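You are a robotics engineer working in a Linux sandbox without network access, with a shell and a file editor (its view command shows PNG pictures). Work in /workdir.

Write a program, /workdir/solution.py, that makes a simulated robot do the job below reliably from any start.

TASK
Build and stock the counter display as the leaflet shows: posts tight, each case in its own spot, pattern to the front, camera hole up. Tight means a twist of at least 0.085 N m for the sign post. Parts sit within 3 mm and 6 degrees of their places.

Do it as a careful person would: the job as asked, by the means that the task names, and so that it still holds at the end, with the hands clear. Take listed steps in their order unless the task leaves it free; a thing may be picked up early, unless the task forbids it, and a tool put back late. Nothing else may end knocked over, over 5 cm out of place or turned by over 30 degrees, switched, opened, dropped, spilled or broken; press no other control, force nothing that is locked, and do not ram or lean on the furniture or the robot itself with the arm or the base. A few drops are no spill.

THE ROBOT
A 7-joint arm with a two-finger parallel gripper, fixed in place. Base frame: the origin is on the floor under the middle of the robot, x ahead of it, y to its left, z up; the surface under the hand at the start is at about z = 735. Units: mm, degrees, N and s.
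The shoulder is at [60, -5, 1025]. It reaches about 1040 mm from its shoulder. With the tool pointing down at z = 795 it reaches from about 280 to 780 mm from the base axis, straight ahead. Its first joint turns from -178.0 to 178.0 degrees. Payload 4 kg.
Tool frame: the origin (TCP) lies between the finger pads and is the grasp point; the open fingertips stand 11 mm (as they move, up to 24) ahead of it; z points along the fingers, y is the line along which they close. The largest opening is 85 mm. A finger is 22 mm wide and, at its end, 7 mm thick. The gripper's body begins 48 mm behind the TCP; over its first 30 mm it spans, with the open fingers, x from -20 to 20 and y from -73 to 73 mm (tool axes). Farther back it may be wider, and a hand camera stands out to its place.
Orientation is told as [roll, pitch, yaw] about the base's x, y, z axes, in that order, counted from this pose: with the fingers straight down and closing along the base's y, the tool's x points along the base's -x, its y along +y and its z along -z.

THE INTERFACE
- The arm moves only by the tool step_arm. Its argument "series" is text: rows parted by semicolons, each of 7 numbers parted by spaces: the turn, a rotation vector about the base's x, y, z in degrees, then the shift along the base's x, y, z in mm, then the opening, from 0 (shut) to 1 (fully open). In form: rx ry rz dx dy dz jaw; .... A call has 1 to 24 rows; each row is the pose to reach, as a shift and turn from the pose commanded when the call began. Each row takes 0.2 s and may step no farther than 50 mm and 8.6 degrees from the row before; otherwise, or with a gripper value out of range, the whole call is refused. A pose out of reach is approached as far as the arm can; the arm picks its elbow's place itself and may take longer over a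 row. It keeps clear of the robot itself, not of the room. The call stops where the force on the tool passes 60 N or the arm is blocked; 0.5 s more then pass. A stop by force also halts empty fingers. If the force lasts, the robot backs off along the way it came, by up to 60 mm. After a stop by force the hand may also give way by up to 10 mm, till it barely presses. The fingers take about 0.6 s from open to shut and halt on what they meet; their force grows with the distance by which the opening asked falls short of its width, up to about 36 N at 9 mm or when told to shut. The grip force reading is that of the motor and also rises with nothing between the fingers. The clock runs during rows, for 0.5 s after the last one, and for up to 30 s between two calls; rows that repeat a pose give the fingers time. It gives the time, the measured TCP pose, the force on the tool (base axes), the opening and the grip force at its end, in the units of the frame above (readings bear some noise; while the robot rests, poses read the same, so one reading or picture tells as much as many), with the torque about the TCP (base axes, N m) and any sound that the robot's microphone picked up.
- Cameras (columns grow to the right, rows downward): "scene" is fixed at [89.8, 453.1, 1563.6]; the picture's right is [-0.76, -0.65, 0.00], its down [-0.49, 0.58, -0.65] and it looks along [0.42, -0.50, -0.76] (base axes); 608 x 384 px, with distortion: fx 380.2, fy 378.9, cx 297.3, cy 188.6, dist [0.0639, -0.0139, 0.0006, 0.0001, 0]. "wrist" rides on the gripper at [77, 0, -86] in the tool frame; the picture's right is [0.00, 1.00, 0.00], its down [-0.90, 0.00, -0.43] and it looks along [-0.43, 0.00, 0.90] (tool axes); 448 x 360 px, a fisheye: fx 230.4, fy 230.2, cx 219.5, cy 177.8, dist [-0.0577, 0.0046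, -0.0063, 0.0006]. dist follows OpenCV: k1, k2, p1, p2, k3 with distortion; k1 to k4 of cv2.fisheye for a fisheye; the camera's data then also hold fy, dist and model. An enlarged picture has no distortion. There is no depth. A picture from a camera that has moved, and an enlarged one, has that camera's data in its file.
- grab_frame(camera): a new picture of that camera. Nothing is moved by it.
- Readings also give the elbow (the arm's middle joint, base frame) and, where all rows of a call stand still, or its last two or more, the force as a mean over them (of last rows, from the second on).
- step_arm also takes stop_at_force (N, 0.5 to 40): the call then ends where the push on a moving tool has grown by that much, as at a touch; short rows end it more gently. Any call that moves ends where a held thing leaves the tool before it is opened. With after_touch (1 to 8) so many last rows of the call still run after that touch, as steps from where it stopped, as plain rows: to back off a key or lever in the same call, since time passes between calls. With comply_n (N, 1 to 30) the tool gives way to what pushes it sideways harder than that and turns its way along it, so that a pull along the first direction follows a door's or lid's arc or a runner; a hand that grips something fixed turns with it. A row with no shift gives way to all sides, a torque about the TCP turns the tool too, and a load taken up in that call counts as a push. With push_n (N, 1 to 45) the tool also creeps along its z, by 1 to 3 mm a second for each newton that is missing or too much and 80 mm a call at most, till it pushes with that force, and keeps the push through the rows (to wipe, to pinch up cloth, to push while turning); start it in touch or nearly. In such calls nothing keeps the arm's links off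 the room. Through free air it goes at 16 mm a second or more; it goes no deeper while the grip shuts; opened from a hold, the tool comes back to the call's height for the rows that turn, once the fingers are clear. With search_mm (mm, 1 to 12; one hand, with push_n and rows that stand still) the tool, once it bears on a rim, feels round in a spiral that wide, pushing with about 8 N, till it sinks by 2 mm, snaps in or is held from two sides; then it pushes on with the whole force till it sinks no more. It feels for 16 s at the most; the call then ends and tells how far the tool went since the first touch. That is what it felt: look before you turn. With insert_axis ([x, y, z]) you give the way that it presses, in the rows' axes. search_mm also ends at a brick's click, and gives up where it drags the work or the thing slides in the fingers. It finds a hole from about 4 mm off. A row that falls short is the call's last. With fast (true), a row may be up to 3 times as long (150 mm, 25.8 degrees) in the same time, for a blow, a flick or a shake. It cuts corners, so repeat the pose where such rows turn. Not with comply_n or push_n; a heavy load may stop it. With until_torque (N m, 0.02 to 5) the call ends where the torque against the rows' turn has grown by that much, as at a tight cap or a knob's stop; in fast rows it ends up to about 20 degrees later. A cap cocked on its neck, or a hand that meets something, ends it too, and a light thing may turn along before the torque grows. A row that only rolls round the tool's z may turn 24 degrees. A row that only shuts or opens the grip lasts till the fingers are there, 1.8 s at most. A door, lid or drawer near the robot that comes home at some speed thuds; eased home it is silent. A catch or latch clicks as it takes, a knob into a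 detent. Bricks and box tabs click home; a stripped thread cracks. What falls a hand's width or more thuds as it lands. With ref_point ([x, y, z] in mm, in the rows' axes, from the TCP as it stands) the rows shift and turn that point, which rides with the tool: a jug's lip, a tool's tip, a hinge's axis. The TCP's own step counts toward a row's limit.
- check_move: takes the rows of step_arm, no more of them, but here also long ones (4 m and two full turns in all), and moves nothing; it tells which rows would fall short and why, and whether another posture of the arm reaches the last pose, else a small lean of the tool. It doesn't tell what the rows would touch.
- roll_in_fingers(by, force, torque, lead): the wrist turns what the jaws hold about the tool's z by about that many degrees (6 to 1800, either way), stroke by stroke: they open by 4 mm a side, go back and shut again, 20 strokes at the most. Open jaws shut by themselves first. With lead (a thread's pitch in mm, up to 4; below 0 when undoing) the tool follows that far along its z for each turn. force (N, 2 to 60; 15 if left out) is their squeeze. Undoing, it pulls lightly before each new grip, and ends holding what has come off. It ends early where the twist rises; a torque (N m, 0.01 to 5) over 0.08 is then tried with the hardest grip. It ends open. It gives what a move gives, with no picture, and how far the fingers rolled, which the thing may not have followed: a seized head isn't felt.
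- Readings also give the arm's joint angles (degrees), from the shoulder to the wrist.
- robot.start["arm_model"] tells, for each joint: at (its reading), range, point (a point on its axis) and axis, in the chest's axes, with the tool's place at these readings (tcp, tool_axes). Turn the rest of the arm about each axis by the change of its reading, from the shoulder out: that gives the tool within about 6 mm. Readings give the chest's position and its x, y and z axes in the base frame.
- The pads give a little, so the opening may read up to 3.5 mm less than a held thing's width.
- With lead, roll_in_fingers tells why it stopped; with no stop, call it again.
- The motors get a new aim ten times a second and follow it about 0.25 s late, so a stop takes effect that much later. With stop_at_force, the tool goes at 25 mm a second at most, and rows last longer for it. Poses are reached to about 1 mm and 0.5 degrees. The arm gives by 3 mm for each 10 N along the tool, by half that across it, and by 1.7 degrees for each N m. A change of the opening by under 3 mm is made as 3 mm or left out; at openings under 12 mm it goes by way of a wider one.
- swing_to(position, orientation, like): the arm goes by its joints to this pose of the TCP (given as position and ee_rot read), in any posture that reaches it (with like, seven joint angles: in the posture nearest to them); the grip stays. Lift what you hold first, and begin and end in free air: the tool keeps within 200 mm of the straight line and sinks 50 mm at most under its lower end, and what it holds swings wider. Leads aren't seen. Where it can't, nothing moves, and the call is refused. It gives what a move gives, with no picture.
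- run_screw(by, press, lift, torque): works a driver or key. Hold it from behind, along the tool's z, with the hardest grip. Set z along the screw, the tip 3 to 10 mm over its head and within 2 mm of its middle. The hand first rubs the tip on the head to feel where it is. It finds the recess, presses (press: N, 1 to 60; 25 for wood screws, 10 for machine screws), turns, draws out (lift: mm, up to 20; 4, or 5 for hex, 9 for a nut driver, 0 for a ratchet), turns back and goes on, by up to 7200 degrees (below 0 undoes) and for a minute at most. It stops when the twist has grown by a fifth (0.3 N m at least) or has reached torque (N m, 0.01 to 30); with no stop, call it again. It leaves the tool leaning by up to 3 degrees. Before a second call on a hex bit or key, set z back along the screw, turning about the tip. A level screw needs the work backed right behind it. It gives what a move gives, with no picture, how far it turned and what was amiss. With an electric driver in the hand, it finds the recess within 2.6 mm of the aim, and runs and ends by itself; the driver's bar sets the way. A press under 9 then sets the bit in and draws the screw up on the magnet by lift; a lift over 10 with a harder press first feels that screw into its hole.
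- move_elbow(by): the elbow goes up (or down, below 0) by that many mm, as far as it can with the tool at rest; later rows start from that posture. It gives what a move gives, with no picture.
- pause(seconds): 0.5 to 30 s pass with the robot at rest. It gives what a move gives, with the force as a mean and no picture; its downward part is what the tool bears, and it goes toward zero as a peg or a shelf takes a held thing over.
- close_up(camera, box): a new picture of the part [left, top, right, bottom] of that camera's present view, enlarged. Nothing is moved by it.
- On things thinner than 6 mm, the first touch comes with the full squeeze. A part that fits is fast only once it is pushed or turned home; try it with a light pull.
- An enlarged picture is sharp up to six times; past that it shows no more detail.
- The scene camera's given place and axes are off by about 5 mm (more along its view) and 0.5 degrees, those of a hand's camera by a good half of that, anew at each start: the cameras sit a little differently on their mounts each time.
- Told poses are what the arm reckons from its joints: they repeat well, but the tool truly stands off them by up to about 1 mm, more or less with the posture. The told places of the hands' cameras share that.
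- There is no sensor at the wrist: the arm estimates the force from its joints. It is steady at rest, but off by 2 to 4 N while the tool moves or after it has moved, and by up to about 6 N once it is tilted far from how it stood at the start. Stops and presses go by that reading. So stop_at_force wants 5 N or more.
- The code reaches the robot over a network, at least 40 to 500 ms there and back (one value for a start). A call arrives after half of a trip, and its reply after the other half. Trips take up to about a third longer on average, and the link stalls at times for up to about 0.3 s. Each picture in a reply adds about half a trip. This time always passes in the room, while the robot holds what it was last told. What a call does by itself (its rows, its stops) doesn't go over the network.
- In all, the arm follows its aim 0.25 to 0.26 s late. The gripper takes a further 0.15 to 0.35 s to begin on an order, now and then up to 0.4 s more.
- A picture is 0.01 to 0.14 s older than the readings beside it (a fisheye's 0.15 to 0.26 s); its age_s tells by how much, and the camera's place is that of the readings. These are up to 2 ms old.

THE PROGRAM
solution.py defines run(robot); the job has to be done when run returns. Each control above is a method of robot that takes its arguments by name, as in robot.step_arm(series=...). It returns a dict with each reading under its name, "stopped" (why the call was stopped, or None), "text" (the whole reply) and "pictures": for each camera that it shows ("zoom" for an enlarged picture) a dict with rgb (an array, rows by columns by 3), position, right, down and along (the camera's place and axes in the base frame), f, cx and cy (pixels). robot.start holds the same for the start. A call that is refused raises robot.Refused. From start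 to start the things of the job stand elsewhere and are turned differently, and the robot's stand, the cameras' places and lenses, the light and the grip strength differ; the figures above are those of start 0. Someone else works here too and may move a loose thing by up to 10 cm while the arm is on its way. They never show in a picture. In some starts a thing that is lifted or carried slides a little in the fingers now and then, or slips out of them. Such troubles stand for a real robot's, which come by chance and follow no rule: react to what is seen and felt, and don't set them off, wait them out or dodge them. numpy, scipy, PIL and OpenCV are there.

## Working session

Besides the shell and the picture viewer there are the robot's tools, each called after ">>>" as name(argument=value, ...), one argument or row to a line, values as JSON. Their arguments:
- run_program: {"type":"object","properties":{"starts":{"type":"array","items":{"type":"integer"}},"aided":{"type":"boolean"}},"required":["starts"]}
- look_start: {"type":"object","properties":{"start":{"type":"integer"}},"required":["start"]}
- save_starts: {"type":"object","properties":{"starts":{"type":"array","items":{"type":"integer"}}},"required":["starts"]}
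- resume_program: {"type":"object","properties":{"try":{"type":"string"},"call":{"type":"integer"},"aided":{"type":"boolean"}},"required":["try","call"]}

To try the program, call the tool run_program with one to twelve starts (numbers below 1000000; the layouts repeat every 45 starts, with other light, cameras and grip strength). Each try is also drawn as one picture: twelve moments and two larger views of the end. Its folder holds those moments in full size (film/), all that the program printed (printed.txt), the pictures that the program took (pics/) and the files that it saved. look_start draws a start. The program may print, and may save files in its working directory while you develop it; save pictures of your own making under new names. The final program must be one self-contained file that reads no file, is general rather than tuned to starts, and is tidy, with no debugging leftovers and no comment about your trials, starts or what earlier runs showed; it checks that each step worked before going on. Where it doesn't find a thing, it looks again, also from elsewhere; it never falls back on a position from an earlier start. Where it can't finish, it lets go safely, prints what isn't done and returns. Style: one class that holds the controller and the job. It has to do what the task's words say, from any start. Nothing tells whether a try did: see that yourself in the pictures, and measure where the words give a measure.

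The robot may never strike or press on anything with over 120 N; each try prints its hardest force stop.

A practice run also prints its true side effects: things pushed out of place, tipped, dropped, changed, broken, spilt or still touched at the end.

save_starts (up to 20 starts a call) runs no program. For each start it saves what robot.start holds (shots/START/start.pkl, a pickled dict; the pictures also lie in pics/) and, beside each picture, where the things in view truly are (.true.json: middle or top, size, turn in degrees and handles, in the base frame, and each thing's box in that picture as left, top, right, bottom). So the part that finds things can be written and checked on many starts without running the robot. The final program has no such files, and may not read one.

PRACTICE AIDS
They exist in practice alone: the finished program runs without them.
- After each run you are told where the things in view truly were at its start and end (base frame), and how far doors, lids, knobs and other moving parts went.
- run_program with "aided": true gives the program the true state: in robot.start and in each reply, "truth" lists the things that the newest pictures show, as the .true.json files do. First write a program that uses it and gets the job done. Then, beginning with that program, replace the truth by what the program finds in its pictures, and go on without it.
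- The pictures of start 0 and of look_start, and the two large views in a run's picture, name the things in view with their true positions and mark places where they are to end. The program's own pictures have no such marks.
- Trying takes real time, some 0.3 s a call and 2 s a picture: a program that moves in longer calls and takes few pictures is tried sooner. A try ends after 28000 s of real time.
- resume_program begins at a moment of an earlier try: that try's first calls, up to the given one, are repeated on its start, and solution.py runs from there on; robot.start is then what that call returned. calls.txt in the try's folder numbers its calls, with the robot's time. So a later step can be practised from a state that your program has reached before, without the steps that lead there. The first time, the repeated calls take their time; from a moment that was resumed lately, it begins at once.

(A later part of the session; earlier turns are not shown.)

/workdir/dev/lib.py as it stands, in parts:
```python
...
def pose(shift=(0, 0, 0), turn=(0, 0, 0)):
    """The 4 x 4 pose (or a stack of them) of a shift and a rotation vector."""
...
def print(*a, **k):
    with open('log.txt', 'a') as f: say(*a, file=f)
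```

```bash
cd /workdir/dev/src; cat f_1find.py f_2plan.py
```

```text
    # ------------------------------------------------------------ finding things

    @staticmethod
    def new_part(kind, colour, place, carrier=None):
        return SimpleNamespace(kind=kind, colour=colour, shape=SHAPES[kind], pose=place, carrier=carrier, share=0.0)

    def new_stand(self, kind, place, contents):
        """The tray or the rack, and after it the parts that stand in it."""
        stand = self.new_part(kind, 'wood', place)
        return [stand] + [self.new_part(name, colour, place @ spot_, stand) for name, colour, spot_ in contents]

    def forget(self, part):
        self.parts = [other for other in self.parts if other is not part]

    def loose(self, kind):
        return [part for part in self.parts if part.kind == kind and part.carrier is None]

    def surest(self, view, options, spread=(3, 3, 3, 0.7, 0.7, 2.5)):
        """Of several guesses, each a list of parts, the one that fits the view best, moved to fit."""
        for members in options:
            change, share = self.fit([view], members, spread)
            for part in members:
                part.pose, part.share = change @ part.pose, share
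        best = max(options, key=lambda members: members[0].share, default=None)
        return best if best and best[0].share >= SURE_FIT else None

    def find_plinth(self, view, middle, reach):
        guesses = spot(view, SHAPES['plinth'].face, 'wood', MAT + 16, middle, reach, 3)
        best = self.surest(view, [[self.new_part('plinth', 'wood', guess @ pose(turn=turn * UP))]
                                  for guess in guesses for turn in (0, 180)])
        return best and best[0]

    def find_tray(self, view, middle, reach):
        guesses = spot(view, SHAPES['tray'].face, 'wood', MAT + 16, middle, reach, 2)
        best = self.surest(view, [self.new_stand('tray', guess @ pose(turn=turn * UP), TRAY)
                                  for guess in guesses if norm((guess - self.plinth.pose)[:2, 3]) > 170
                                  for turn in (0, 90, 180, 270)])
        if best:
            self.tray = best[0]
            self.parts += best
            self.shift(self.tray, levelled(self.tray.pose, self.deck) @ inv(self.tray.pose))
            leaflet_stand = box((-170, 0, 0), (230, 40, 305))[None]
            self.keep_out += list(moved(self.tray.pose @ pose((0, 150, -22), (-25, 0, 0)), leaflet_stand))

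    def find_rack(self, view, middle, reach):
        """Finds the rack by one of its cases, trying that case in each slot."""
        for colour in ('teal', 'green', 'blue', 'yellow', 'orange'):
            for guess in spot(view, SHAPES['case'].face, colour, MAT + 6, middle, reach, 1):
                if guess[:3, 1] @ self.plinth.pose[:3, 1] < 0:
                    guess = guess @ pose(turn=180 * UP)
                options = [self.new_stand('rack', guess @ inv(slot), RACK) for _, _, slot in RACK]
                self.surest(view, options, (5, 5, 3, 0.4, 0.4, 2.5))
                for members in sorted(options, key=lambda members: -members[0].share):
                    if members[0].share >= SURE_FIT and self.name_cases(view, members[1:]):
                        self.rack = members[0]
                        self.parts += members
                        return

    @staticmethod
    def name_cases(view, cases):
        """Names the cases by the colours of their tops. Tells whether each colour was there."""
        top = np.array(list(product(np.linspace(-30, 30, 13), (-3, 0, 3), [148])))
        colours = sample(view, np.array([project(view, apply(case.pose, top)) for case in cases]))
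        votes = np.array([tinted(colours, name).mean(1) for name in CASE_COLOURS])
        names, columns = linear_sum_assignment(-votes)
        for name, column in zip(CASE_COLOURS, columns):
            cases[column].colour = name
        return votes[names, columns].min() > 0.3

    @staticmethod
    def settle(part):
        """Stands a loose part level on the mat or the bench, if it is nearly so."""
        height = part.pose[2, 3]
        level = MAT if height > (MAT + BENCH) / 2 else BENCH
        if angle(part.pose[:3, 2], UP) < 3 and abs(height - level) < 4:
            part.pose = levelled(part.pose, np.clip(height, level - 1.2, level + 1.2))

    def find_loose(self, view, middle, reach, kinds=LOOSE):
        """Follows the loose parts round a place, forgets those that are gone and takes note of new ones."""
        for kind in kinds:
            for part in self.loose(kind):
                if norm(part.pose[:2, 3] - middle[:2]) < reach and part is not self.held:
                    shown = len(self.outline(view, [part], np.eye(4))[0])
                    if shown > 60 and not self.measure(part, [view], SPREADS[kind], least=SURE_FIT):
                        self.forget(part)
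                    self.settle(part)
        for kind in kinds:
            colour, count = LOOSE[kind]
            missing = count - sum(part.kind == kind for part in self.parts)
            guesses = spot(view, SHAPES[kind].face, colour, MAT, middle, reach, count + 3) if missing > 0 else []
            fresh = [[self.new_part(kind, colour, guess)] for guess in guesses]
            self.surest(view, fresh, SPREADS[kind] + np.array((1, 1, 0, 0, 0, 1)))
            for part, in sorted(fresh, key=lambda members: -members[0].share):
                free = clearance(part.pose[None], part.shape.boxes, self.obstacles(self.held)[1:])[0] > -4
                if part.share >= SURE_FIT and free and missing > 0:
                    self.settle(part)
                    self.parts.append(part)
                    missing -= 1

    def calibrate(self):
        """Finds how the camera truly sits on the hand, from views of the plinth all round."""
        sights = []
        for height, roll, lean in ((270, 0, 0), (180, -95, 0), (180, 95, 0), (230, 0, 24), (230, 0, -20)):
            bearing = self.bearing(self.plinth.pose[:3, 3])
            tool = tool_pose((*(self.plinth.pose[:3, 3] + height * UP), *pose(turn=bearing * UP)[:2, 0] * lean,
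                              bearing + 180 + roll))
            self.travel(tool)
            view = self.close_view(apply(self.plinth.pose, self.plinth.shape.corners))
            change, share = self.fit([view], [self.plinth], (5, 5, 5, 1.5, 1.5, 1.5))
            if share < SURE_FIT:
                return False
            points = self.outline(view, [self.plinth], change)[0][::6]
            sights.append((view, apply(inv(change @ self.plinth.pose), points), project(view, points)))

        def misses(x):
            for view, _, _ in sights:
                view.camera = view.told @ pose(x[:3], x[3:6])
            place = self.plinth.pose @ pose(x[6:9], x[9:])
            return np.concatenate([(project(view, apply(place, points)) - pixels).ravel()
                                   for view, points, pixels in sights] + [x / (5, 5, 5, .5, .5, .5, 9, 9, 9, 2, 2, 2)])

        best = least_squares(misses, np.zeros(12))
        self.mount_error = pose(best.x[:3], best.x[3:6])
        place = self.plinth.pose @ pose(best.x[6:9], best.x[9:])
        self.deck = place[2, 3]
        self.plinth.pose = levelled(place, self.deck)
        return np.sqrt(np.mean(best.fun ** 2)) < 1.0

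    def start_up(self):
        """Finds the plinth, looking round the bench if need be, and calibrates the camera on it."""
        self.raise_elbow()
        bearing = self.bearing(self.tool[:3, 3])
        for aside in (0, 0, 35, -35, 70, -70, 0):
            place = apply(pose(self.shoulder, (bearing + aside) * UP), (420, 0, SURVEY_LEVEL + 20 - self.shoulder[2]))
            self.travel(tool_pose((*place, 0, 0, bearing + aside + 180)))
            self.plinth = self.find_plinth(self.wide_view(), place, 450)
            if self.plinth:
                self.parts = [self.plinth]
                self.travel(pose((self.plinth.pose - self.tool)[:3, 3] * (1, 1, 0)) @ self.tool)
                if self.calibrate():
                    return
                self.move(raised(self.tool, SURVEY_LEVEL - self.tool[2, 3]), 25.0)
        raise RuntimeError('the plinth was not found')

    def complete(self):
        counts = [sum(part.kind == kind for part in self.parts) >= count for kind, (_, count) in LOOSE.items()]
        return all(counts) and self.tray is not None and self.rack is not None

    def survey(self, enough):
        """Looks over the bench, patch by patch and then from other sides, until enough is known."""
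        used = {}
        for patch in [*product((300, 0, -300), [-120]), *product((-300, 0, 300), [160])] * 3:
            if enough():
                return True
            middle = apply(self.plinth.pose, (*patch, 0))
            with suppress(RuntimeError):
                tool = self.vantage(middle, 400, used.setdefault(patch, []), SURVEY_LEVEL - 30)
                used[patch].append(tool)
                if self.tray is None and self.tool[2, 3] < SURVEY_LEVEL - 40:
                    self.move(raised(self.tool, SURVEY_LEVEL - self.tool[2, 3]), 25.0)
                self.travel(tool)
                if self.tray is None or self.rack is None:
                    view = self.wide_view()
                    if self.tray is None:
                        self.find_tray(view, middle, 260)
                    if self.rack is None:
                        self.find_rack(view, middle, 260)
                self.find_loose(self.close_view(middle + ring(200, 0), 0), middle, 220)
        return enough()

    # ------------------------------------------------------------ choosing grips

    def seat(self, step):
        """Where a step's part belongs, following the play of the parts that carry it."""
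        seat = self.plinth.pose @ step.seat
        if not step.on:
            return seat
        ends = np.outer(SIDES, (SHAPES[step.kind].face[0], 0, 0))
        carriers = step.on[0], step.on[-1]
        ends = np.array([apply(inv(seat) @ on.part.pose @ inv(on.seat) @ step.seat, end)
                         for on, end in zip(carriers, ends)])
        return seat @ pose(ends.mean(0) * (1, 1, 0), np.degrees((ends[1] - ends[0])[1] / norm(ends[1] - ends[0])) * UP)

    def difficulty(self, tools, width, *but):
        """The cost of working at each tool pose and of rising from it: near things and near the arm's limits."""
        tools = np.concatenate([raised(tools, by) for by in (0, 14, 32)])
        gaps = clearance(tools, hand_boxes(width + LET_GO), self.obstacles(*but)[1:], 12.0).reshape(3, -1).min(0)
        strain = self.posture(tools)[1].reshape(3, -1).max(0)
        return 0.25 * (12 - gaps) ** 2 + 60 * np.maximum(1 - gaps, 0) + 20 * strain ** 2 + 300 * (strain > 1)

    def best_placing(self, step, part, hold, width):
        """The cost of the best way to set a part down, and the part's poses in the seat as it enters and ends."""
        rule = HANDLING[step.kind]
        turn, cant, short = np.array(list(product(rule.turns, rule.cants, rule.shorts))).T
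        tipped = pose(turn=np.outer(cant, unit(np.cross(hold[:3, 1], UP))))
        lift = short + width / 2 * np.abs(np.sin(np.radians(cant)))
        aside = tipped[:, :3, 2] * (1, 1, 0) * (rule.entry - lift[:, None]) / 2
        round_ = pose(turn=np.outer(turn, UP))
        enter, end = round_ @ raised(tipped, rule.entry), round_ @ pose(np.outer(lift, UP) - aside) @ tipped
        tools = self.seat(step) @ end @ hold
        costs = self.difficulty(tools, width, part) + 0.8 * np.abs(cant) + 0.6 * short
        if step.kind == 'post':
            costs += 0.1 * np.abs(self.posture(tools)[0][:, 6] - 40)
        best = costs.argmin()
        return costs[best], SimpleNamespace(enter=enter[best], end=end[best], round=round_[best])

    def best_grip(self, step, part):
        """The tool pose at which to take a part, the hold that results, and the part's width between the pads."""
        rule, face, options = HANDLING[part.kind], part.shape.face, []
        for yaw, offset, lean in product(rule.yaws, rule.offsets, rule.leans):
            width = 2 * face[1 if yaw % 180 == 0 else 0]
            height = face[2] - rule.depth + 11 * abs(np.sin(np.radians(lean)))
            grasp, back = pose(height * UP, yaw * UP) @ DOWN @ pose((offset, 0, 0)), pose(-fingertip(width) * UP)
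            hold = grasp @ pose(turn=(0, lean, 0)) @ back
            cants = np.array(rule.pick_cants, float)
            lifts = (width / 2 + 7) * np.abs(np.sin(np.radians(cants)))
            tools = part.pose @ grasp @ pose(np.outer(-lifts, UP), np.outer(cants, (1, 0, 0))) @ inv(grasp) @ hold
            costs = self.difficulty(tools, width + 4, part) + 3 * np.abs(cants)
            costs += 0.08 * abs(offset) - 0.04 * offset + 0.2 * abs(lean)
            costs += 0.004 * np.abs(self.posture(tools)[0][:, 6] - self.reading['joint angles'][6])
            options.append((costs.min(), tools[costs.argmin()], hold, width))
        best_cost, best = np.inf, None
        for cost, tool, hold, width in sorted(options, key=lambda option: option[0]):
            if cost < best_cost:
                cost += self.best_placing(step, part, hold, width)[0]
                if cost < best_cost:
                    best_cost, best = cost, SimpleNamespace(tool=tool, hold=hold, width=width, cost=cost)
        return best
```

```bash
cd /workdir/dev/src; cat f_3act.py f_4job.py harness.py main_all.py
```

```text
    # ------------------------------------------------------------ taking and setting down

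    def candidates(self, step):
        """The known parts that would do for a step."""
        taken = [other.part for other in self.steps if other is not step]
        return [part for part in self.parts if part.kind == step.kind and part.colour == step.colour
                and not any(part is other for other in taken)]

    def choose(self, step):
        """The part that is easiest to take for a step; it is searched for if none is known."""
        if not self.survey(lambda: bool(self.candidates(step))):
            raise RuntimeError('the part was not found')
        own = [part for part in self.candidates(step) if part is step.part]
        return min(own or self.candidates(step), key=lambda part: self.best_grip(step, part).cost
                   + 0.01 * norm((part.pose - self.seat(step))[:2, 3]))

    def look_at(self, part, spread):
        """Measures a part in a close-up."""
        view = self.close_view(apply(part.pose, part.shape.corners), 14)
        seen = self.measure(part, [view], spread, least=0.7)
        if part.kind in LOOSE:
            self.settle(part)
        return seen

    def clear_above(self, tool, least=0.0):
        """The pose raised by at least so much, and farther if the wide open hand needs it."""
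        tools = pose(np.outer(np.arange(least, 330, 10), UP)) @ tool
        return tools[np.argmax(clearance(tools, hand_boxes(FULL_OPENING), self.obstacles()) > 8)]

    def fetch(self, step):
        """Takes the part for a step and lifts it clear."""
        for _ in range(4):
            part = self.choose(step)
            plan = self.best_grip(step, part)
            self.travel(self.clear_above(plan.tool @ pose(-(HANDLING[part.kind].depth + 55) * UP)))
            view = self.wide_view()
            if part.carrier is not None:
                self.measure(part.carrier, [view], (2, 2, 0.02, 0.01, 0.01, 0.6), whole=True)
            self.find_loose(view, part.pose[:3, 3], 160)
            if any(part is other for other in self.parts) and self.look_at(part, SPREADS[part.kind]):
                expected, plan = plan.tool, self.best_grip(step, part)
                if norm((expected - plan.tool)[:3, 3]) < 30 and norm(turn_of(plan.tool @ inv(expected))) < 20:
                    return self.take(part, plan)
            elif part.carrier is None:
                self.forget(part)
        raise RuntimeError('the part was not seen from close by')

    def take(self, part, plan):
        rule = HANDLING[part.kind]
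        self.set_jaws(plan.width + 13)
        above = raised(plan.tool, rule.depth + 6)
        self.move(raised(above, max(8.0, (self.tool - above)[2, 3] - 30)))
        self.trim(above)
        if self.sink(plan.tool, 3.0, 8) > 1.5:
            raise RuntimeError('the fingers met something')
        self.set_jaws(plan.width - rule.squeeze)
        if not plan.width - 4.5 < self.reading['grip_width'] < plan.width + 3:
            raise RuntimeError('the fingers did not close on the part')
        self.held, self.width, part.carrier = part, plan.width, None
        self.grip = inv(plan.hold)
        self.move(raised(self.tool, 30), 3.0)

    def look_at_hand(self, step):
        """Measures the display and, in the same pictures, how the part sits in the fingers."""
        part = self.held
        part.pose = self.tool @ self.grip
        near = np.vstack([apply(part.pose, part.shape.corners), apply(self.seat(step), ring(35, 0))])
        views = [self.close_view(near), self.wide_view()]
        if not self.measure(part, views[:1], (1.2, 0.5, 3.0, 0.5, 2.0, 0.5), frame=self.tool):
            raise RuntimeError('the part was not seen in the hand')
        self.grip = inv(self.tool) @ part.pose
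        self.look_at_display(views[::-1], step)

    def look_at_display(self, views, step):
        self.shift(self.plinth, levelled(self.plinth.pose, self.deck) @ inv(self.plinth.pose))
        if not self.measure(self.plinth, views, (1.5, 1.5, 0.5, 0.03, 0.03, 0.5), whole=True):
            raise RuntimeError('the plinth was not seen')
        for on in step.on:
            if on.kind != 'post':
                self.measure(on.part, views, (0.4, 0.4, 0.01, 0.01, 0.01, 0.5), search=False)

    def line_up(self, step):
        """Brings the held part to a little above its seat, and measures it there."""
        for _ in range(4):
            placing = self.best_placing(step, self.held, inv(self.grip), self.width)[1]
            self.travel(raised(self.seat(step) @ placing.enter @ inv(self.grip), 12))
            self.look_at_hand(step)
            goal = raised(self.seat(step) @ placing.enter, 12)
            if np.abs(apply(self.held.pose, self.held.shape.corners) - apply(goal, self.held.shape.corners)).max() < 4:
                return placing
        raise RuntimeError('the part would not line up')

    def set_down(self, step):
        """Lowers the held part into its seat, a little to one side or another if it catches, and lets go."""
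        for nudge in NUDGES:
            placing = self.line_up(step)
            seat, hold = self.seat(step) @ pose((*nudge, 0)), inv(self.grip)
            self.trim(raised(seat @ placing.enter @ hold, 2.5))
            left = self.sink(seat @ placing.end @ hold, 1.2, 6)
            if left < 2.5 + THREAD * (step.kind == 'post'):
                break
            self.move(raised(seat @ placing.enter @ hold, 4), 2.0)
        else:
            raise RuntimeError('the part did not go in')
        part = step.part = self.held
        self.let_go()
        if step.kind == 'post':
            self.screw(part)
        part.pose, part.carrier = self.seat(step), self.plinth
        self.withdraw()

    def screw(self, post):
        """Lines the hand up with a post that stands on its stud, and turns the post until it is tight."""
        middle = apply(post.pose, (SHOULDER - HANDLING['post'].depth + fingertip(self.width)) * UP)
        self.trim(tool_pose((*middle, 0, 0, self.here()[5])))
        for _ in range(8):
            stop = self.command('roll_in_fingers', by=720, force=30, torque=TIGHT, lead=PITCH)
            if stop and 'torque asked' in stop and self.reading['fingers rolled'] < 15:
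                return
        raise RuntimeError('the post did not get tight')

    def let_go(self):
        self.held.pose = self.tool @ self.grip
        self.set_jaws(self.width + LET_GO)
        self.held = None

    def withdraw(self):
        """Rises until the hand is free, and opens it wide."""
        self.move(raised(self.tool, 22), 3.0)
        self.move(self.clear_above(self.tool, 25))
        self.set_jaws(FULL_OPENING)

    def inspect(self, step):
        """Looks whether a step's part sits in its seat."""
        part = step.part
        views = [self.close_view(apply(part.pose, part.shape.corners), 25)]
        seen = self.measure(part, views, SPREADS[part.kind])
        feet = part.shape.corners[part.shape.corners[:, 2] < 1]
        off = apply(inv(self.seat(step)) @ part.pose, feet) - feet
        if seen and np.abs(off[:, :2]).max() < 2.7 and off[:, 2].max() < 3.3:
            if part.kind != 'case':
                part.pose = levelled(part.pose, self.seat(step)[2, 3])
            return
        part.carrier = None
        raise RuntimeError('the part does not sit right')
    # ------------------------------------------------------------ the whole job

    def recover(self):
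        """Gets the hand free after a step has gone wrong."""
        if self.held is not None and self.reading['grip_width'] < self.width - 4.5:
            self.forget(self.held)
            self.held = None
        if self.held is None:
            self.set_jaws(self.reading['grip_width'] + LET_GO)
            self.withdraw()
        else:
            self.move(raised(self.tool, 15), 3.0)

    def install(self, step):
        """Does one step of the leaflet, starting over where it goes wrong. Tells whether it is done."""
        for _ in range(3):
            try:
                if self.held is None:
                    self.fetch(step)
                self.set_down(step)
                self.inspect(step)
                return True
            except RuntimeError as trouble:
                print(f'{step.kind}: {trouble}')
                with suppress(RuntimeError):
                    self.recover()
        return False



# ================================================================ development harness
import os, pickle, time, json, traceback
np.set_printoptions(precision=2, suppress=True, linewidth=200)


class Counted:
    def __init__(self, robot, n=0):
        self._r, self.n, self.start, self.Refused = robot, n, robot.start, robot.Refused
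        self.truth = robot.start.get('truth')

    def __getattr__(self, name):
        def call(**k):
            self.n += 1
            try: r = getattr(self._r, name)(**k)
            except self.Refused as e:
                self.n -= 1; print('   refused', name, e, {a: b for a, b in k.items() if a != 'series'}); raise
            with open('moves.txt', 'a') as f: say(self.n, name, r.get('clock'), r.get('position'), r.get('ee_rot'), r.get('contact_force'), r.get('grip_width'), r.get('joint angles'), (k.get('series') or '').split(';')[-1], len((k.get('series') or '').split(';')), file=f)
            if r.get('truth'): self.truth = r['truth']
            if r.get('stopped'): print('   [%d] %s stopped: %s' % (self.n, name, r['stopped']), r.get('position'), r.get('contact_force'))
            if 'sound' in r.get('text', ''): print('   [%d]' % self.n, [l for l in r['text'].split('\n') if 'sound' in l])
            return r
        return call


def six(T):
    return np.r_[T[:3, 3], turn_of(T)]


def overlay(self, view, members, change, name):
    im = cv2.resize(np.clip(view.image, 0, 255).astype(np.uint8)[:, :, ::-1], None, fx=2, fy=2, interpolation=cv2.INTER_CUBIC)
    P, T, _ = self.outline(view, members, change)
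    if len(P) > 3:
        off, _, trust, gates = nearest_edges(view, P, T, 0.5)
        for u, ok in zip(project(view, P), (trust > 0) & (np.abs(off) < 0.8 * gates)):
            cv2.circle(im, tuple(int(round(((a + .5) * 2 - .5) * 16)) for a in u), 14, (0, 255, 0) if ok else (0, 0, 255), -1, cv2.LINE_AA, 4)
    os.makedirs('ov', exist_ok=True)
    cv2.imwrite('ov/' + name + '.jpg', im)


class Dev(DisplayBuilder):
    draw = True
    nfit = 0

    def fit(self, views, members, spread, frame=None, search=True):
        f = members[0].pose if frame is None else frame
        change, share = super().fit(views, members, spread, frame, search)
        self.nfit += 1
        n = getattr(self.robot, 'n', 0)
        print('   [%d] fit#%d %s%s %.2f d=%s -> %s' % (n, self.nfit, members[0].kind, '+' * (len(members) > 1), share, six(inv(f) @ change @ f), six(change @ members[0].pose)))
        if self.draw:
            for k, v in enumerate(views): overlay(self, v, members, change, '%03d_%d_%s%d' % (n, self.nfit, members[0].kind, k))
        return change, share

    def take(self, part, plan):
        print('  take', part.kind, part.colour, 'hold', coordinates(plan.hold, 0), 'cost %.1f' % plan.cost, 'tool', coordinates(plan.tool, 0), 'j', self.posture(plan.tool))
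        super().take(part, plan)
        print('  taken width', self.reading['grip_width'], 'force', self.reading['contact_force'], self.reading['joint angles'])

    def line_up(self, step):
        p = super().line_up(step)
        print('  lined up', step.kind, 'end', six(p.end), 'grip', coordinates(inv(self.grip), 0), self.reading['joint angles'])
        return p

    def inspect(self, step):
        try: super().inspect(step)
        finally: print('  inspected', step.kind, six(inv(self.seat(step)) @ step.part.pose), 'on plinth', six(inv(self.plinth.pose) @ step.part.pose))

    def sink(self, goal, pace, force):
        left = super().sink(goal, pace, force)
        print('  sank, left %.1f' % left, 'F', self.reading['contact_force'])
        return left

    def let_go(self):
        print('  let go at', six(inv(self.plinth.pose) @ self.tool @ self.grip), 'F', self.reading['contact_force'])
        super().let_go()

    def save(self):
        d = {k: v for k, v in self.__dict__.items() if k != 'robot'}
        d['reading'] = {k: v for k, v in d['reading'].items() if k != 'pictures'}
        os.makedirs('st', exist_ok=True)
        pickle.dump(d, open('st/%d.pkl' % self.robot.n, 'wb'))
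        print('== saved at call', self.robot.n, 'clock', self.reading['clock'], 'real %.0f' % (time.time() - T0), flush=True)

    @classmethod
    def restore(cls, robot, path):
        self = cls.__new__(cls)
        self.__dict__.update(pickle.load(open(path, 'rb')))
        self.robot = robot
        for p in self.parts: p.shape = SHAPES[p.kind]
        for old, new in zip(self.steps, leaflet()): old.seat = new.seat
        return self


T0 = time.time()
import builtins
say = builtins.print


def print(*a, **k):
    with open('log.txt', 'a') as f: say(*a, file=f)
def run(robot):
    b = Dev(Counted(robot)); b.draw = False
    b.start_up(); print('mount', six(b.mount_error), 'plinth', six(b.plinth.pose))
    ok = b.survey(b.complete); b.save(); b.draw = True
    P = inv(b.plinth.pose)
    print(ok, b.robot.n, ' '.join('%s%s(%d,%d,%d|%.2f)' % (p.kind[:3], (p.colour or ' ')[0] * (p.kind == 'case'), *(P @ p.pose)[:3, 3], p.share) for p in b.parts))
    bad = []
    for k, step in enumerate(b.steps):
        print('=== step', k, step.kind, step.colour)
        if any(on.part is None for on in step.on): bad.append(k); continue
        try:
            if not b.install(step): bad.append(k)
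        except Exception as e:
            say('step', k, step.kind, 'crashed at call', b.robot.n, repr(e)); print(traceback.format_exc()); b.save(); return
        b.save()
        if b.held is not None: say('still holding at step', k); break
    say('not done:', bad)
```

```bash
cd /workdir/dev; cat > lg.sh <<'EOF'
#!/bin/sh
# usage: lg.sh run [grep -v pattern]
sed 's/np.float64//; s/; the commanded pose.*got//; s/the force on the tool changed by as much as was asked/FORCE/; s/  */ /g; s/ j (array.*//' /workdir/runs/$1/log.txt | cut -c1-190 | grep -v "^ File\|^ [a-z~^]*[.(=]\|^ *~\|^Traceback\|saved at\|^$" | grep -v "${2:-XXXX}"
EOF
./lg.sh 023_start1 | awk '/=== step 8/,/=== step 11/' | cut -c1-170; ./lg.sh 023_start1 | awk '/=== step 15/,0' | cut -c1-170 | head -70
```

```text
=== step 8 holder purple
 [261] fit#143 holder 0.97 d=[-0.34 1. 1.27 0.09 0.42 -0.12] -> [224.38 569.96 741.08 -0.45 0.31 134.34]
 [261] fit#144 holder 1.00 d=[-0.25 0.28 0.56 -0.29 0.43 -0.08] -> [188.79 535.04 740.68 -0.64 -0.13 134.43]
 [261] fit#145 holder 0.96 d=[-0.6 -0.13 1.16 -0.58 0.64 0.2 ] -> [153.35 500.04 740.96 -1.04 -0.36 134.58]
 [262] fit#146 holder 0.98 d=[ 0.66 0.77 -0.04 -0.01 0.11 0.3 ] -> [187.79 534.97 740.64 -0.13 0.05 134.72]
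 take holder purple hold [ 0. 0. 37.18 0. -0. 0. ] cost 37.4 tool [187.79 534.97 777.82 0. -0. 134.72]
 sank, left -0.0 F [-0.7, -0.3, 0.0]
 taken width 24.0 force [-0.4, 0.2, -1.7] [77.8, 46.3, 2.3, 82.8, -2.1, 50.7, -120.2]
 [277] fit#147 holder 1.00 d=[-0.23 0.39 0.7 -0.16 0.15 0.11] -> [279.34 429.25 776.98 11.82 -4.6 -44.93]
 [277] fit#148 plinth+ 0.87 d=[-0.87 -0.47 0.95 -0. 0.01 -0.05] -> [370.31 378.83 759.14 0. 0.01 -45.45]
 lined up holder end [ 0. 0.43 2.84 12. 0. 0. ] grip [-0.23 -0.38 37.88 -0.16 -0.15 0.11] [51.1, 35.9, -21.1, 111.1, 37.3, 28.3, 35.6]
 sank, left 0.4 F [-0.5, 0.0, 0.5]
 let go at [-100.26 -29.51 3.25 11.96 -0.05 -0.12] F [-0.5, 0.0, 0.5]
 [287] fit#149 holder 0.95 d=[ 0.46 -1.01 0.09 -1.46 0.47 -0.04] -> [278.1 428.3 759.25 -1.19 1.03 -45.49]
 inspected holder [ 0.46 -1.01 0. 0. -0.01 -0.05] on plinth [-99.94 -31.01 0. 0. -0.01 -0.05]
=== step 9 holder purple
 [292] fit#150 holder 0.96 d=[-0.04 -0.09 -0.35 -0.51 0.47 -0.13] -> [224.48 569.99 740.74 -0.8 -0.37 134.21]
 [292] fit#151 holder 0.98 d=[-0.08 0.16 -0.05 -0.92 0.59 -0.41] -> [153.29 499.87 740.92 -1.15 -0.79 134.17]
 [293] fit#152 holder 0.93 d=[ 0.72 0.86 0.06 -0.03 0.29 0.56] -> [152.17 499.79 740.98 -0.36 0.11 134.73]
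 take holder purple hold [ 0. 0. 37.18 0. -0. 0. ] cost 30.4 tool [152.17 499.79 778.16 0. -0. 134.73]
 sank, left 0.5 F [-0.2, 0.7, 0.6]
 taken width 24.0 force [-0.3, 0.2, -2.0] [88.4, 42.3, 14.6, 92.8, -13.9, 46.4, -113.1]
 [308] fit#153 holder 0.99 d=[-0.24 0.25 -0.11 0.14 0.62 0.15] -> [348.33 358.48 778.38 11.58 -4.13 -45.31]
 [308] fit#154 plinth+ 0.82 d=[-0.33 -0.13 1.03 -0. -0. -0.04] -> [369.98 378.97 759.22 -0. -0. -45.49]
 lined up holder end [ 0. 0.43 2.84 12. 0. 0. ] grip [-0.24 -0.25 37.07 0.14 -0.62 0.15] [41.4, 32.8, -15.1, 115.8, 27.0, 22.4, 57.2]
 sank, left 0.6 F [-0.9, -1.9, 0.6]
 let go at [ 0.24 -29.78 3.42 11.66 -0.06 -0.02] F [-0.9, -1.9, 0.6]
 [319] fit#155 holder 0.87 d=[ 0.05 -0.64 -0.12 -0.93 0.04 -0.04] -> [348.17 357.45 759.1 -0.86 0.41 -45.53]
 inspected holder [ 0.05 -0.64 -0. 0. 0. -0.04] on plinth [ 0.05 -30.64 -0. 0. 0. -0.04]
=== step 10 holder purple
 [324] fit#156 holder 0.95 d=[ 1.09 0.75 -0.72 0.01 -0.03 0.14] -> [223.18 570.26 740.01 0.05 -0. 134.35]
 [325] fit#157 holder 0.95 d=[-0.38 -0.3 0.17 0.31 -0.03 0.04] -> [223.66 570.2 740.18 0.19 0.34 134.39]
 take holder purple hold [-24. 0. 37.18 0. -0. 180. ] cost 33.1 tool [240.45 553.05 777.36 0. -0. -45.61]
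 sank, left 0.1 F [-1.4, -0.3, 0.6]
 taken width 24.0 force [-0.2, -0.1, -0.9] [61.1, 52.3, -21.2, 73.7, 19.7, 57.6, 49.4]
 [340] fit#158 holder 0.97 d=[ 1.77 0.41 -0.2 -0.09 -2.79 0.23] -> [418.95 287.55 777.5 -9.07 -13. 133.61]
 [340] fit#159 plinth+ 0.86 d=[-0.15 0.36 1.07 -0. -0.01 -0. ] -> [370.14 379.33 759.26 -0.01 -0.01 -45.5 ]
 lined up holder end [ 0. 0.43 2.84 -0. -18.82 179.01] grip [ -25.76 0.4 36.9 0.1 -2.79 -179.77] [22.7, 33.1, -15.4, 115.3, 17.0, 21.4, 84.7]
 sank, left 1.6 F [-0.5, -1.3, 3.8]
 let go at [100.04 -29.83 4.58 0.5 -19.07 178.83] F [-0.5, -1.3, 3.8]
 [352] fit#160 holder 0.94 d=[-0.19 -1. -0.18 -0.93 0.67 -0.13] -> [418.27 286.12 759.1 -0.62 1. -45.63]
 inspected holder [-0.19 -1. -0. 0. 0.01 -0.14] on plinth [100.21 -31. -0. 0. 0.01 -0.14]
=== step 11 sign purple
=== step 15 case white
 [476] fit#190 rack+ 0.74 d=[-0.21 1.17 0. 0. 0. 0.5 ] -> [ 75.13 613. 761.36 0.59 -0.42 -45.86]
 [477] fit#191 case 0.81 d=[ 0.96 0.74 0.33 1.06 -0.09 0.57] -> [ 22.67 560.7 745.81 1.55 -0.93 -45.28]
 take case white hold [ 0. 0. 159.5 0. -0. 180. ] cost 4.6 tool [ 18.72 557.8 905.23 1.04 -1.42 134.71]
 sank, left -0.7 F [-0.5, 1.0, -0.8]
 taken width 11.2 force [0.0, 0.1, -1.0] [104.0, 38.5, 16.7, 72.9, -9.5, 69.0, -132.7]
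 [492] fit#192 case 0.72 d=[-0.44 -0.94 -0.7 -1.39 0.82 -0.6 ] -> [278.26 425.16 797.46 3.23 -2.4 -44.72]
 [492] fit#193 plinth+ 0.79 d=[ 0.25 -0.07 1.07 -0.01 -0.02 -0.18] -> [371.15 378.64 759.27 -0.02 -0.01 -45.49]
 [492] fit#194 holder 0.71 d=[-0.13 0.24 0. -0. -0. 0.08] -> [279.06 428.44 759.24 -0.02 -0.03 -45.46]
 lined up case end [ 0. 0.81 1.5 5. -0. 0. ] grip [ 0.42 -0.93 158.77 1.4 0.81 179.4 ] [75.7, 23.1, 15.8, 95.6, -5.4, 57.2, -103.9]
 sank, left 1.2 F [0.0, -0.6, 3.4]
 let go at [-98.94 -30.52 8.65 4.92 0.17 0.5 ] F [0.0, -0.6, 3.4]
 [503] fit#195 case 0.25 d=[ 1.03 -3.21 0.05 3.91 0.16 -0.98] -> [277.49 425.46 765.29 3.75 -1.41 -46.43]
 inspected case [-0. 0. -0. 0. 0. 0.] on plinth [-100.07 -30.77 6. 0. 0. 0.03]
case: the part does not sit right
 [511] fit#196 case 0.51 d=[ 0.22 2.14 -0.04 1.54 0.02 -0.19] -> [280.73 429.78 765.2 1.45 -0.6 -45.65]
case: the part was not found
case: the part was not found
=== step 16 case blue
 [607] fit#197 rack+ 0.69 d=[ 0.92 -1. 0. 0. -0. 0.25] -> [ 75.06 611.65 761.35 0.58 -0.42 -45.61]
 [608] fit#198 case 0.96 d=[-0.56 1.99 -0.08 1.01 0.06 0.02] -> [165.56 700.98 747.79 1.57 -0.77 -45.59]
 take case blue hold [ 22.99 -0. 160.66 0. 7. 180. ] cost 16.5 tool [178.05 681.43 908.41 6.11 3.62 134.51]
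 sank, left -0.3 F [0.3, 0.9, -0.4]
 taken width 11.5 force [0.6, 0.2, -1.6] [76.1, 56.2, -7.2, 36.6, 1.8, 82.0, -125.4]
 [622] fit#199 case 0.89 d=[ 0.2 0.13 -0.89 0.4 -0.15 0.05] -> [349.43 357.6 797.35 4.97 -2.1 -45.35]
 [622] fit#200 plinth+ 0.81 d=[-0.04 -0.24 1.46 0. -0.01 0.15] -> [370.95 378.5 759.66 -0. -0.01 -45.34]
 [622] fit#201 holder 0.92 d=[-0.04 -0.06 0. -0. 0. -0.47] -> [349.12 356.92 759.65 -0. -0.01 -45.85]
 lined up case end [ 0. 0.63 5.5 5. -0. 0. ] grip [ 22.68 0.12 159.8 -0.4 6.85 -179.93] [41.6, 20.2, -2.3, 99.9, -7.5, 55.4, -84.7]
 [626] step_arm stopped: stopped in row 6: FORCE [354.3, 330.6, 945.0] [0.1, 0.5, 0.2]
 sank, left 14.6 F [0.1, 0.5, 0.2]
 [630] fit#202 case 0.91 d=[ 0.29 0.13 0.08 0.52 -0.34 -0.06] -> [350.74 358.56 798.51 5.6 -2.01 -45.83]
 [630] fit#203 plinth+ 0.80 d=[-0.07 0.14 1.5 0.01 -0.01 0.03] -> [371. 378.65 759.7 0. -0.01 -45.31]
 [630] fit#204 holder 0.91 d=[-0.02 0.15 0. -0. 0. -0.05] -> [349.28 357.16 759.7 0. -0.01 -45.87]
 lined up case end [-0. 0.63 5.5 5. 0.01 0. ] grip [ 22.41 0.25 159.91 -0.92 6.51 -179.96] [41.7, 20.0, -2.1, 99.9, -7.5, 55.5, -85.1]
 [633] step_arm stopped: stopped in row 6: FORCE [355.0, 331.4, 945.0] [-0.6, 0.5, 1.5]
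 sank, left 14.5 F [-0.6, 0.5, 1.5]
 [637] fit#205 case 0.90 d=[-0.09 0.03 0.06 0.39 0.11 -0.08] -> [349.54 358.1 797.31 5.11 -1.84 -45.9 ]
 [637] fit#206 plinth+ 0.80 d=[ 0.14 -0.04 1.55 0. -0. -0.02] -> [371.07 378.52 759.74 0. -0. -45.33]
 [637] fit#207 holder 0.90 d=[-0.04 -0.09 0. 0. 0. 0.14] -> [349.25 357.02 759.74 0. -0. -45.74]
 lined up case end [-0. 0.63 5.5 5. 0.01 0. ] grip [ 22.51 0.28 159.96 -1.31 6.62 179.99] [41.8, 20.7, -2.0, 99.0, -7.4, 56.6, -85.4]
 [642] step_arm stopped: stopped in row 8: FORCE [355.4, 332.3, 945.2] [-0.6, -0.6, 1.1]
 sank, left 14.6 F [-0.6, -0.6, 1.1]
 [646] fit#208 case 0.95 d=[-0.08 0.4 0.09 0.55 -0.23 -0.01] -> [349.75 357.54 798.13 5.38 -2.14 -45.91]
 [646] fit#209 plinth+ 0.80 d=[-0.15 -0.2 1.65 0. -0. 0. ] -> [370.82 378.48 759.85 0. -0. -45.32]
 [646] fit#210 holder 0.86 d=[ 0.01 -0.3 0. 0. 0. 0.32] -> [348.8 356.75 759.85 0. -0. -45.42]
 lined up case end [-0. 0.63 5.5 5. 0.01 0. ] grip [ 22.6 0.69 160.03 -1.86 6.4 -179.99] [42.2, 20.6, -1.8, 98.9, -7.0, 57.0, -85.8]
 sank, left 0.5 F [-0.5, 0.6, 1.9]
 let go at [ -0.41 -31.53 12.08 4.94 0.32 -0.05] F [-0.5, 0.6, 1.9]
 [656] fit#211 case 0.89 d=[-0.99 -0.08 0.45 3.41 -0.09 -0.08] -> [348.05 357.41 766.31 3.2 -1.45 -45.48]
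 inspected case [-0.99 -0.08 0.45 3.41 -0.09 -0.08] on plinth [ -1.02 -31.01 6.45 3.41 -0.1 -0.17]
=== step 17 case green
 [659] fit#212 rack+ 0.68 d=[-1.45 -0.19 0. 0. 0. 0.16] -> [ 73.92 612.55 761.35 0.59 -0.42 -45.45]
 [660] fit#213 case 0.93 d=[-0.69 1.93 -0.23 1.08 -0.01 0.02] -> [ 57.15 596.95 745.84 1.61 -0.86 -45.43]
 take case green hold [ 0. 0. 159.5 0. -0. 180. ] cost 5.9 tool [ 53.31 593.83 905.26 1.12 -1.38 134.57]
 sank, left -0.4 F [-0.6, 1.5, 0.8]
 taken width 11.2 force [-0.5, 0.0, -0.9] [88.3, 42.9, -6.3, 63.9, 6.1, 72.1, -140.1]
 [673] fit#214 case 0.69 d=[ 0.24 -1.38 -1.48 -1.08 -0.52 -0.65] -> [417.58 284.02 799.04 3.69 -1.33 -44.5 ]
 [673] fit#215 plinth+ 0.81 d=[ 0. 0.14 1.35 -0.03 -0.01 0.05] -> [370.92 378.58 759.55 -0.03 0. -45.27]
 [673] fit#216 holder 0.80 d=[ 0.1 0.1 -0. -0. 0. -0.07] -> [419.56 285.56 759.58 -0.02 0.01 -45.48]
 lined up case end [ 0. 0.81 1.5 5. -0. 0. ] grip [ -0.24 -1.35 158. 1.07 -0.52 179.35] [41.7, 20.1, 5.2, 99.4, -2.7, 55.7, -80.7]
 [677] step_arm stopped: stopped in row 19: FORCE [409.4, 274.9, 927.3] [-0.5, 0.6, 0.9]
 sank, left 2.9 F [-0.5, 0.6, 0.9]
 [681] fit#217 case 0.49 d=[ 0.7 0.4 -0.73 0.1 -0.2 -0.02] -> [420.08 284.94 798.92 4.65 -2.22 -45.43]
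case: the part was not seen in the hand
 [685] fit#218 case 0.46 d=[ 0.38 0.52 -1.18 0.02 -0.12 -0.01] -> [418.92 285.91 798.68 5.02 -1.7 -45.47]
case: the part was not seen in the hand
 [689] fit#219 case 0.48 d=[ 0.08 0.58 -0.57 -0.37 -0.31 0.12] -> [419.12 285.08 798.09 4.63 -1.86 -45.56]
case: the part was not seen in the hand
```

```bash
cd /workdir/runs/023_start1; ls; ls ov | awk -F_ '$1>=492 && $1<=511' ; ls ov | awk -F_ '$1>=673'; cat /workdir/dev/../tmp/mont.py 2>/dev/null || cat /tmp/mont.py; ls film
```

```text
calls.txt
film
film.png
log.txt
moves.txt
ov
pics
printed.txt
solution.py
st
492_192_case0.jpg
492_193_plinth0.jpg
492_193_plinth1.jpg
492_194_holder0.jpg
492_194_holder1.jpg
503_195_case0.jpg
511_196_case0.jpg
673_214_case0.jpg
673_215_plinth0.jpg
673_215_plinth1.jpg
673_216_holder0.jpg
673_216_holder1.jpg
681_217_case0.jpg
685_218_case0.jpg
689_219_case0.jpg
import sys,cv2,numpy as np
def mont(files,out,cols=3,scale=1.0):
    ims=[cv2.imread(f) for f in files]
    h=max(i.shape[0] for i in ims);w=max(i.shape[1] for i in ims)
    rows=(len(ims)+cols-1)//cols
    M=np.zeros((rows*h,cols*w,3),np.uint8)
    for k,i in enumerate(ims):
        i=i.copy()
        cv2.putText(i,files[k][-32:],(4,14),0,0.45,(0,255,255),1)
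        M[k//cols*h:k//cols*h+i.shape[0],k%cols*w:k%cols*w+i.shape[1]]=i
    if scale!=1: M=cv2.resize(M,None,fx=scale,fy=scale,interpolation=cv2.INTER_AREA if scale<1 else cv2.INTER_CUBIC)
    cv2.imwrite(out,M)
if __name__=='__main__':
    mont(sys.argv[4:],sys.argv[1],int(sys.argv[2]),float(sys.argv[3]))
00_0s.png
01_38s.png
02_65s.png
03_104s.png
04_241s.png
05_435s.png
06_541s.png
07_746s.png
08_921s.png
09_1265s.png
10_1480s.png
11_1651s.png
```

```bash
cd /workdir/runs/023_start1/ov; python /workdir/tmp/mont.py /workdir/tmp/m.png 3 0.6 492_192_case0.jpg 492_193_plinth0.jpg 503_195_case0.jpg 511_196_case0.jpg 673_214_case0.jpg 681_217_case0.jpg; python -c "
import cv2;print(cv2.imread('/workdir/tmp/m.png').shape)"
```

```text
(1075, 1613, 3)
```

View /workdir/tmp/m.png

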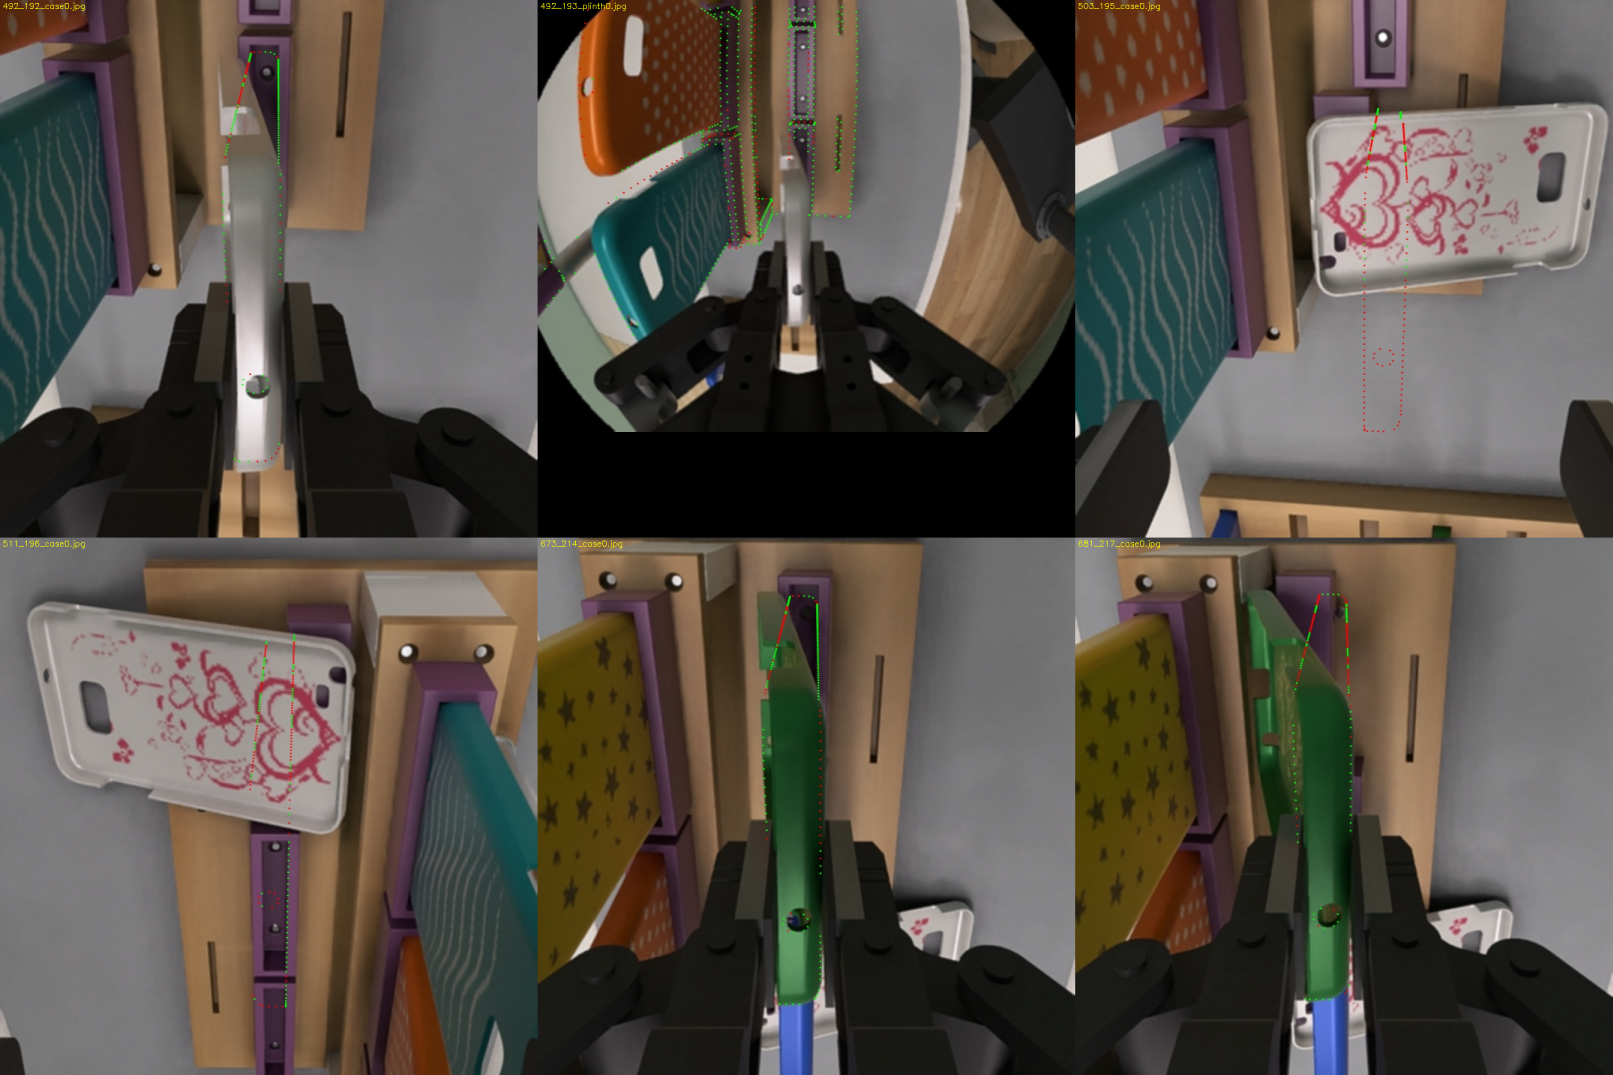

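```bash
cd /workdir/dev; for r in 023_start14 023_start1 019_start0 020_start0 018_start0; do echo $r; ./lg.sh $r | grep -A1 -E "take case|taken width 1[01]|lined up case|inspected case" | grep -E "take case|taken width 1[01]|lined up case|inspected case" | sed 's/tool \[.*//; s/force.*//; s/\] \[[-0-9., ]*\]$/]/; s/on plinth.*//' | paste -s -d' ' | sed 's/take case/\ntake/g' | cut -c1-260; done
```

```text
023_start14
 
take teal hold [-20. 0. 159.5 0. -0. 0. ] cost 1.4   taken width 11.2   lined up case end [0. 0. 1. 0. 0. 0.] grip [-19.7 -0.1 159.56 -0.77 0.05 0.07]  lined up case end [0. 0. 1. 0. 0. 0.] grip [-19.85 -0.04 159.84 -1.38 -0.03 0.14]  lined up case end [0. 0. 
take orange hold [ 0. 0. 159.5 0. -0. 0. ] cost 12.6   taken width 11.2   lined up case end [-0. 0.63 5.5 5. 0.01 0. ] grip [ -0.57 -0.1 158.89 -1.51 0.24 0.03]  inspected case [-0.12 0.96 -0.02 3.67 0.14 0.16]   
take yellow hold [ 20. -0. 159.5 0. -0. 180. ] cost 1.5   taken width 11.6   lined up case end [0. 0. 1. 0. 0. 0.] grip [ 19.74 0.4 160.64 -0.36 0.04 -179.8 ]  lined up case end [0. 0. 1. 0. 0. 0.] grip [ 19.95 0.58 159.99 -1.03 0.06 -179.88]  inspected case [
take white hold [ 0. 0. 159.5 0. -0. 180. ] cost 10.9   taken width 11.2   lined up case end [ 0. 0.63 5.5 5. -0. 0. ] grip [ 0.39 0.36 158.71 -1.18 0.13 -179.78]  inspected case [ 0.77 0.81 0.17 3.46 -0.08 0.39]   
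take blue hold [ 0. 0. 159.5 0. -0. 180. ] cost 12.7   taken width 11.6   lined up case end [ 0. 0.63 5.5 5. -0. 0. ] grip [ 0.93 0.09 160.91 -0.44 0.29 -179.62]  lined up case end [-0. 0.63 5.5 5. 0.03 0. ] grip [ 1.14 0.35 161.54 -0.74 0.49 -179.58]  inspect
take green hold [ 0. 0. 159.5 0. -0. 180. ] cost 6.5   taken width 11.2   lined up case end [ 0. 0.81 1.5 5. -0. 0. ] grip [ 0.65 0.37 159.55 -1.08 0.14 -179.81]  inspected case [ 0.82 0.64 0.53 3.45 -0.07 0.1 ] 
023_start1
 
take teal hold [-20. 0. 159.5 0. -0. 0. ] cost 1.4   taken width 11.5   lined up case end [0. 0. 1. 0. 0. 0.] grip [-19.92 -0.39 159.61 -0.59 -0.26 0.06]  lined up case end [0. 0. 1. 0. 0. 0.] grip [-19.96 -0.21 159.85 -1.2 -0.48 -0.29]  inspected case [ 1.1 1
take orange hold [ 0. 0. 159.5 0. -0. 0. ] cost 13.1   taken width 11.2   lined up case end [0. 0.63 5.5 5. 0. 0. ] grip [ -0.51 -0.09 157.99 -1.29 -0. 0.13]  inspected case [-0.43 1.34 0.44 3.82 0.14 0.23]   
take yellow hold [ 20. -0. 159.5 0. -0. 180. ] cost 1.4   taken width 11.2   lined up case end [0. 0. 1. 0. 0. 0.] grip [ 19.99 0.52 159.66 -0.85 -0.11 -179.74]  lined up case end [0. 0. 1. 0. 0. 0.] grip [ 20.19 0.36 160. -1.35 -0.01 -179.62]  inspected case 
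take white hold [ 0. 0. 159.5 0. -0. 180. ] cost 4.6   taken width 11.2   lined up case end [ 0. 0.81 1.5 5. -0. 0. ] grip [ 0.42 -0.93 158.77 1.4 0.81 179.4 ]  inspected case [-0. 0. -0. 0. 0. 0.]   
take blue hold [ 22.99 -0. 160.66 0. 7. 180. ] cost 16.5   taken width 11.5   lined up case end [ 0. 0.63 5.5 5. -0. 0. ] grip [ 22.68 0.12 159.8 -0.4 6.85 -179.93]  lined up case end [-0. 0.63 5.5 5. 0.01 0. ] grip [ 22.41 0.25 159.91 -0.92 6.51 -179.96]  lin
take green hold [ 0. 0. 159.5 0. -0. 180. ] cost 5.9   taken width 11.2   lined up case end [ 0. 0.81 1.5 5. -0. 0. ] grip [ -0.24 -1.35 158. 1.07 -0.52 179.35]
019_start0

020_start0

018_start0
sed: can't read /workdir/runs/020_start0/log.txt: No such file or directory
```

```bash
cd /workdir/runs/; for r in 023_start14 023_start1; do grep -B3 "lined up case" $r/log.txt | grep "fit#.* case" | sed 's/ *\[\([0-9]*\)\] fit#\([0-9]*\).*/\1_\2/' | while read a; do echo $r/ov/${a}_case0.jpg; done; done > /tmp/l.txt; cat /tmp/l.txt | wc -l; python /workdir/tmp/mont.py /workdir/tmp/m.png 5 0.36 $(cat /tmp/l.txt | head -15)
```

```text
21
```

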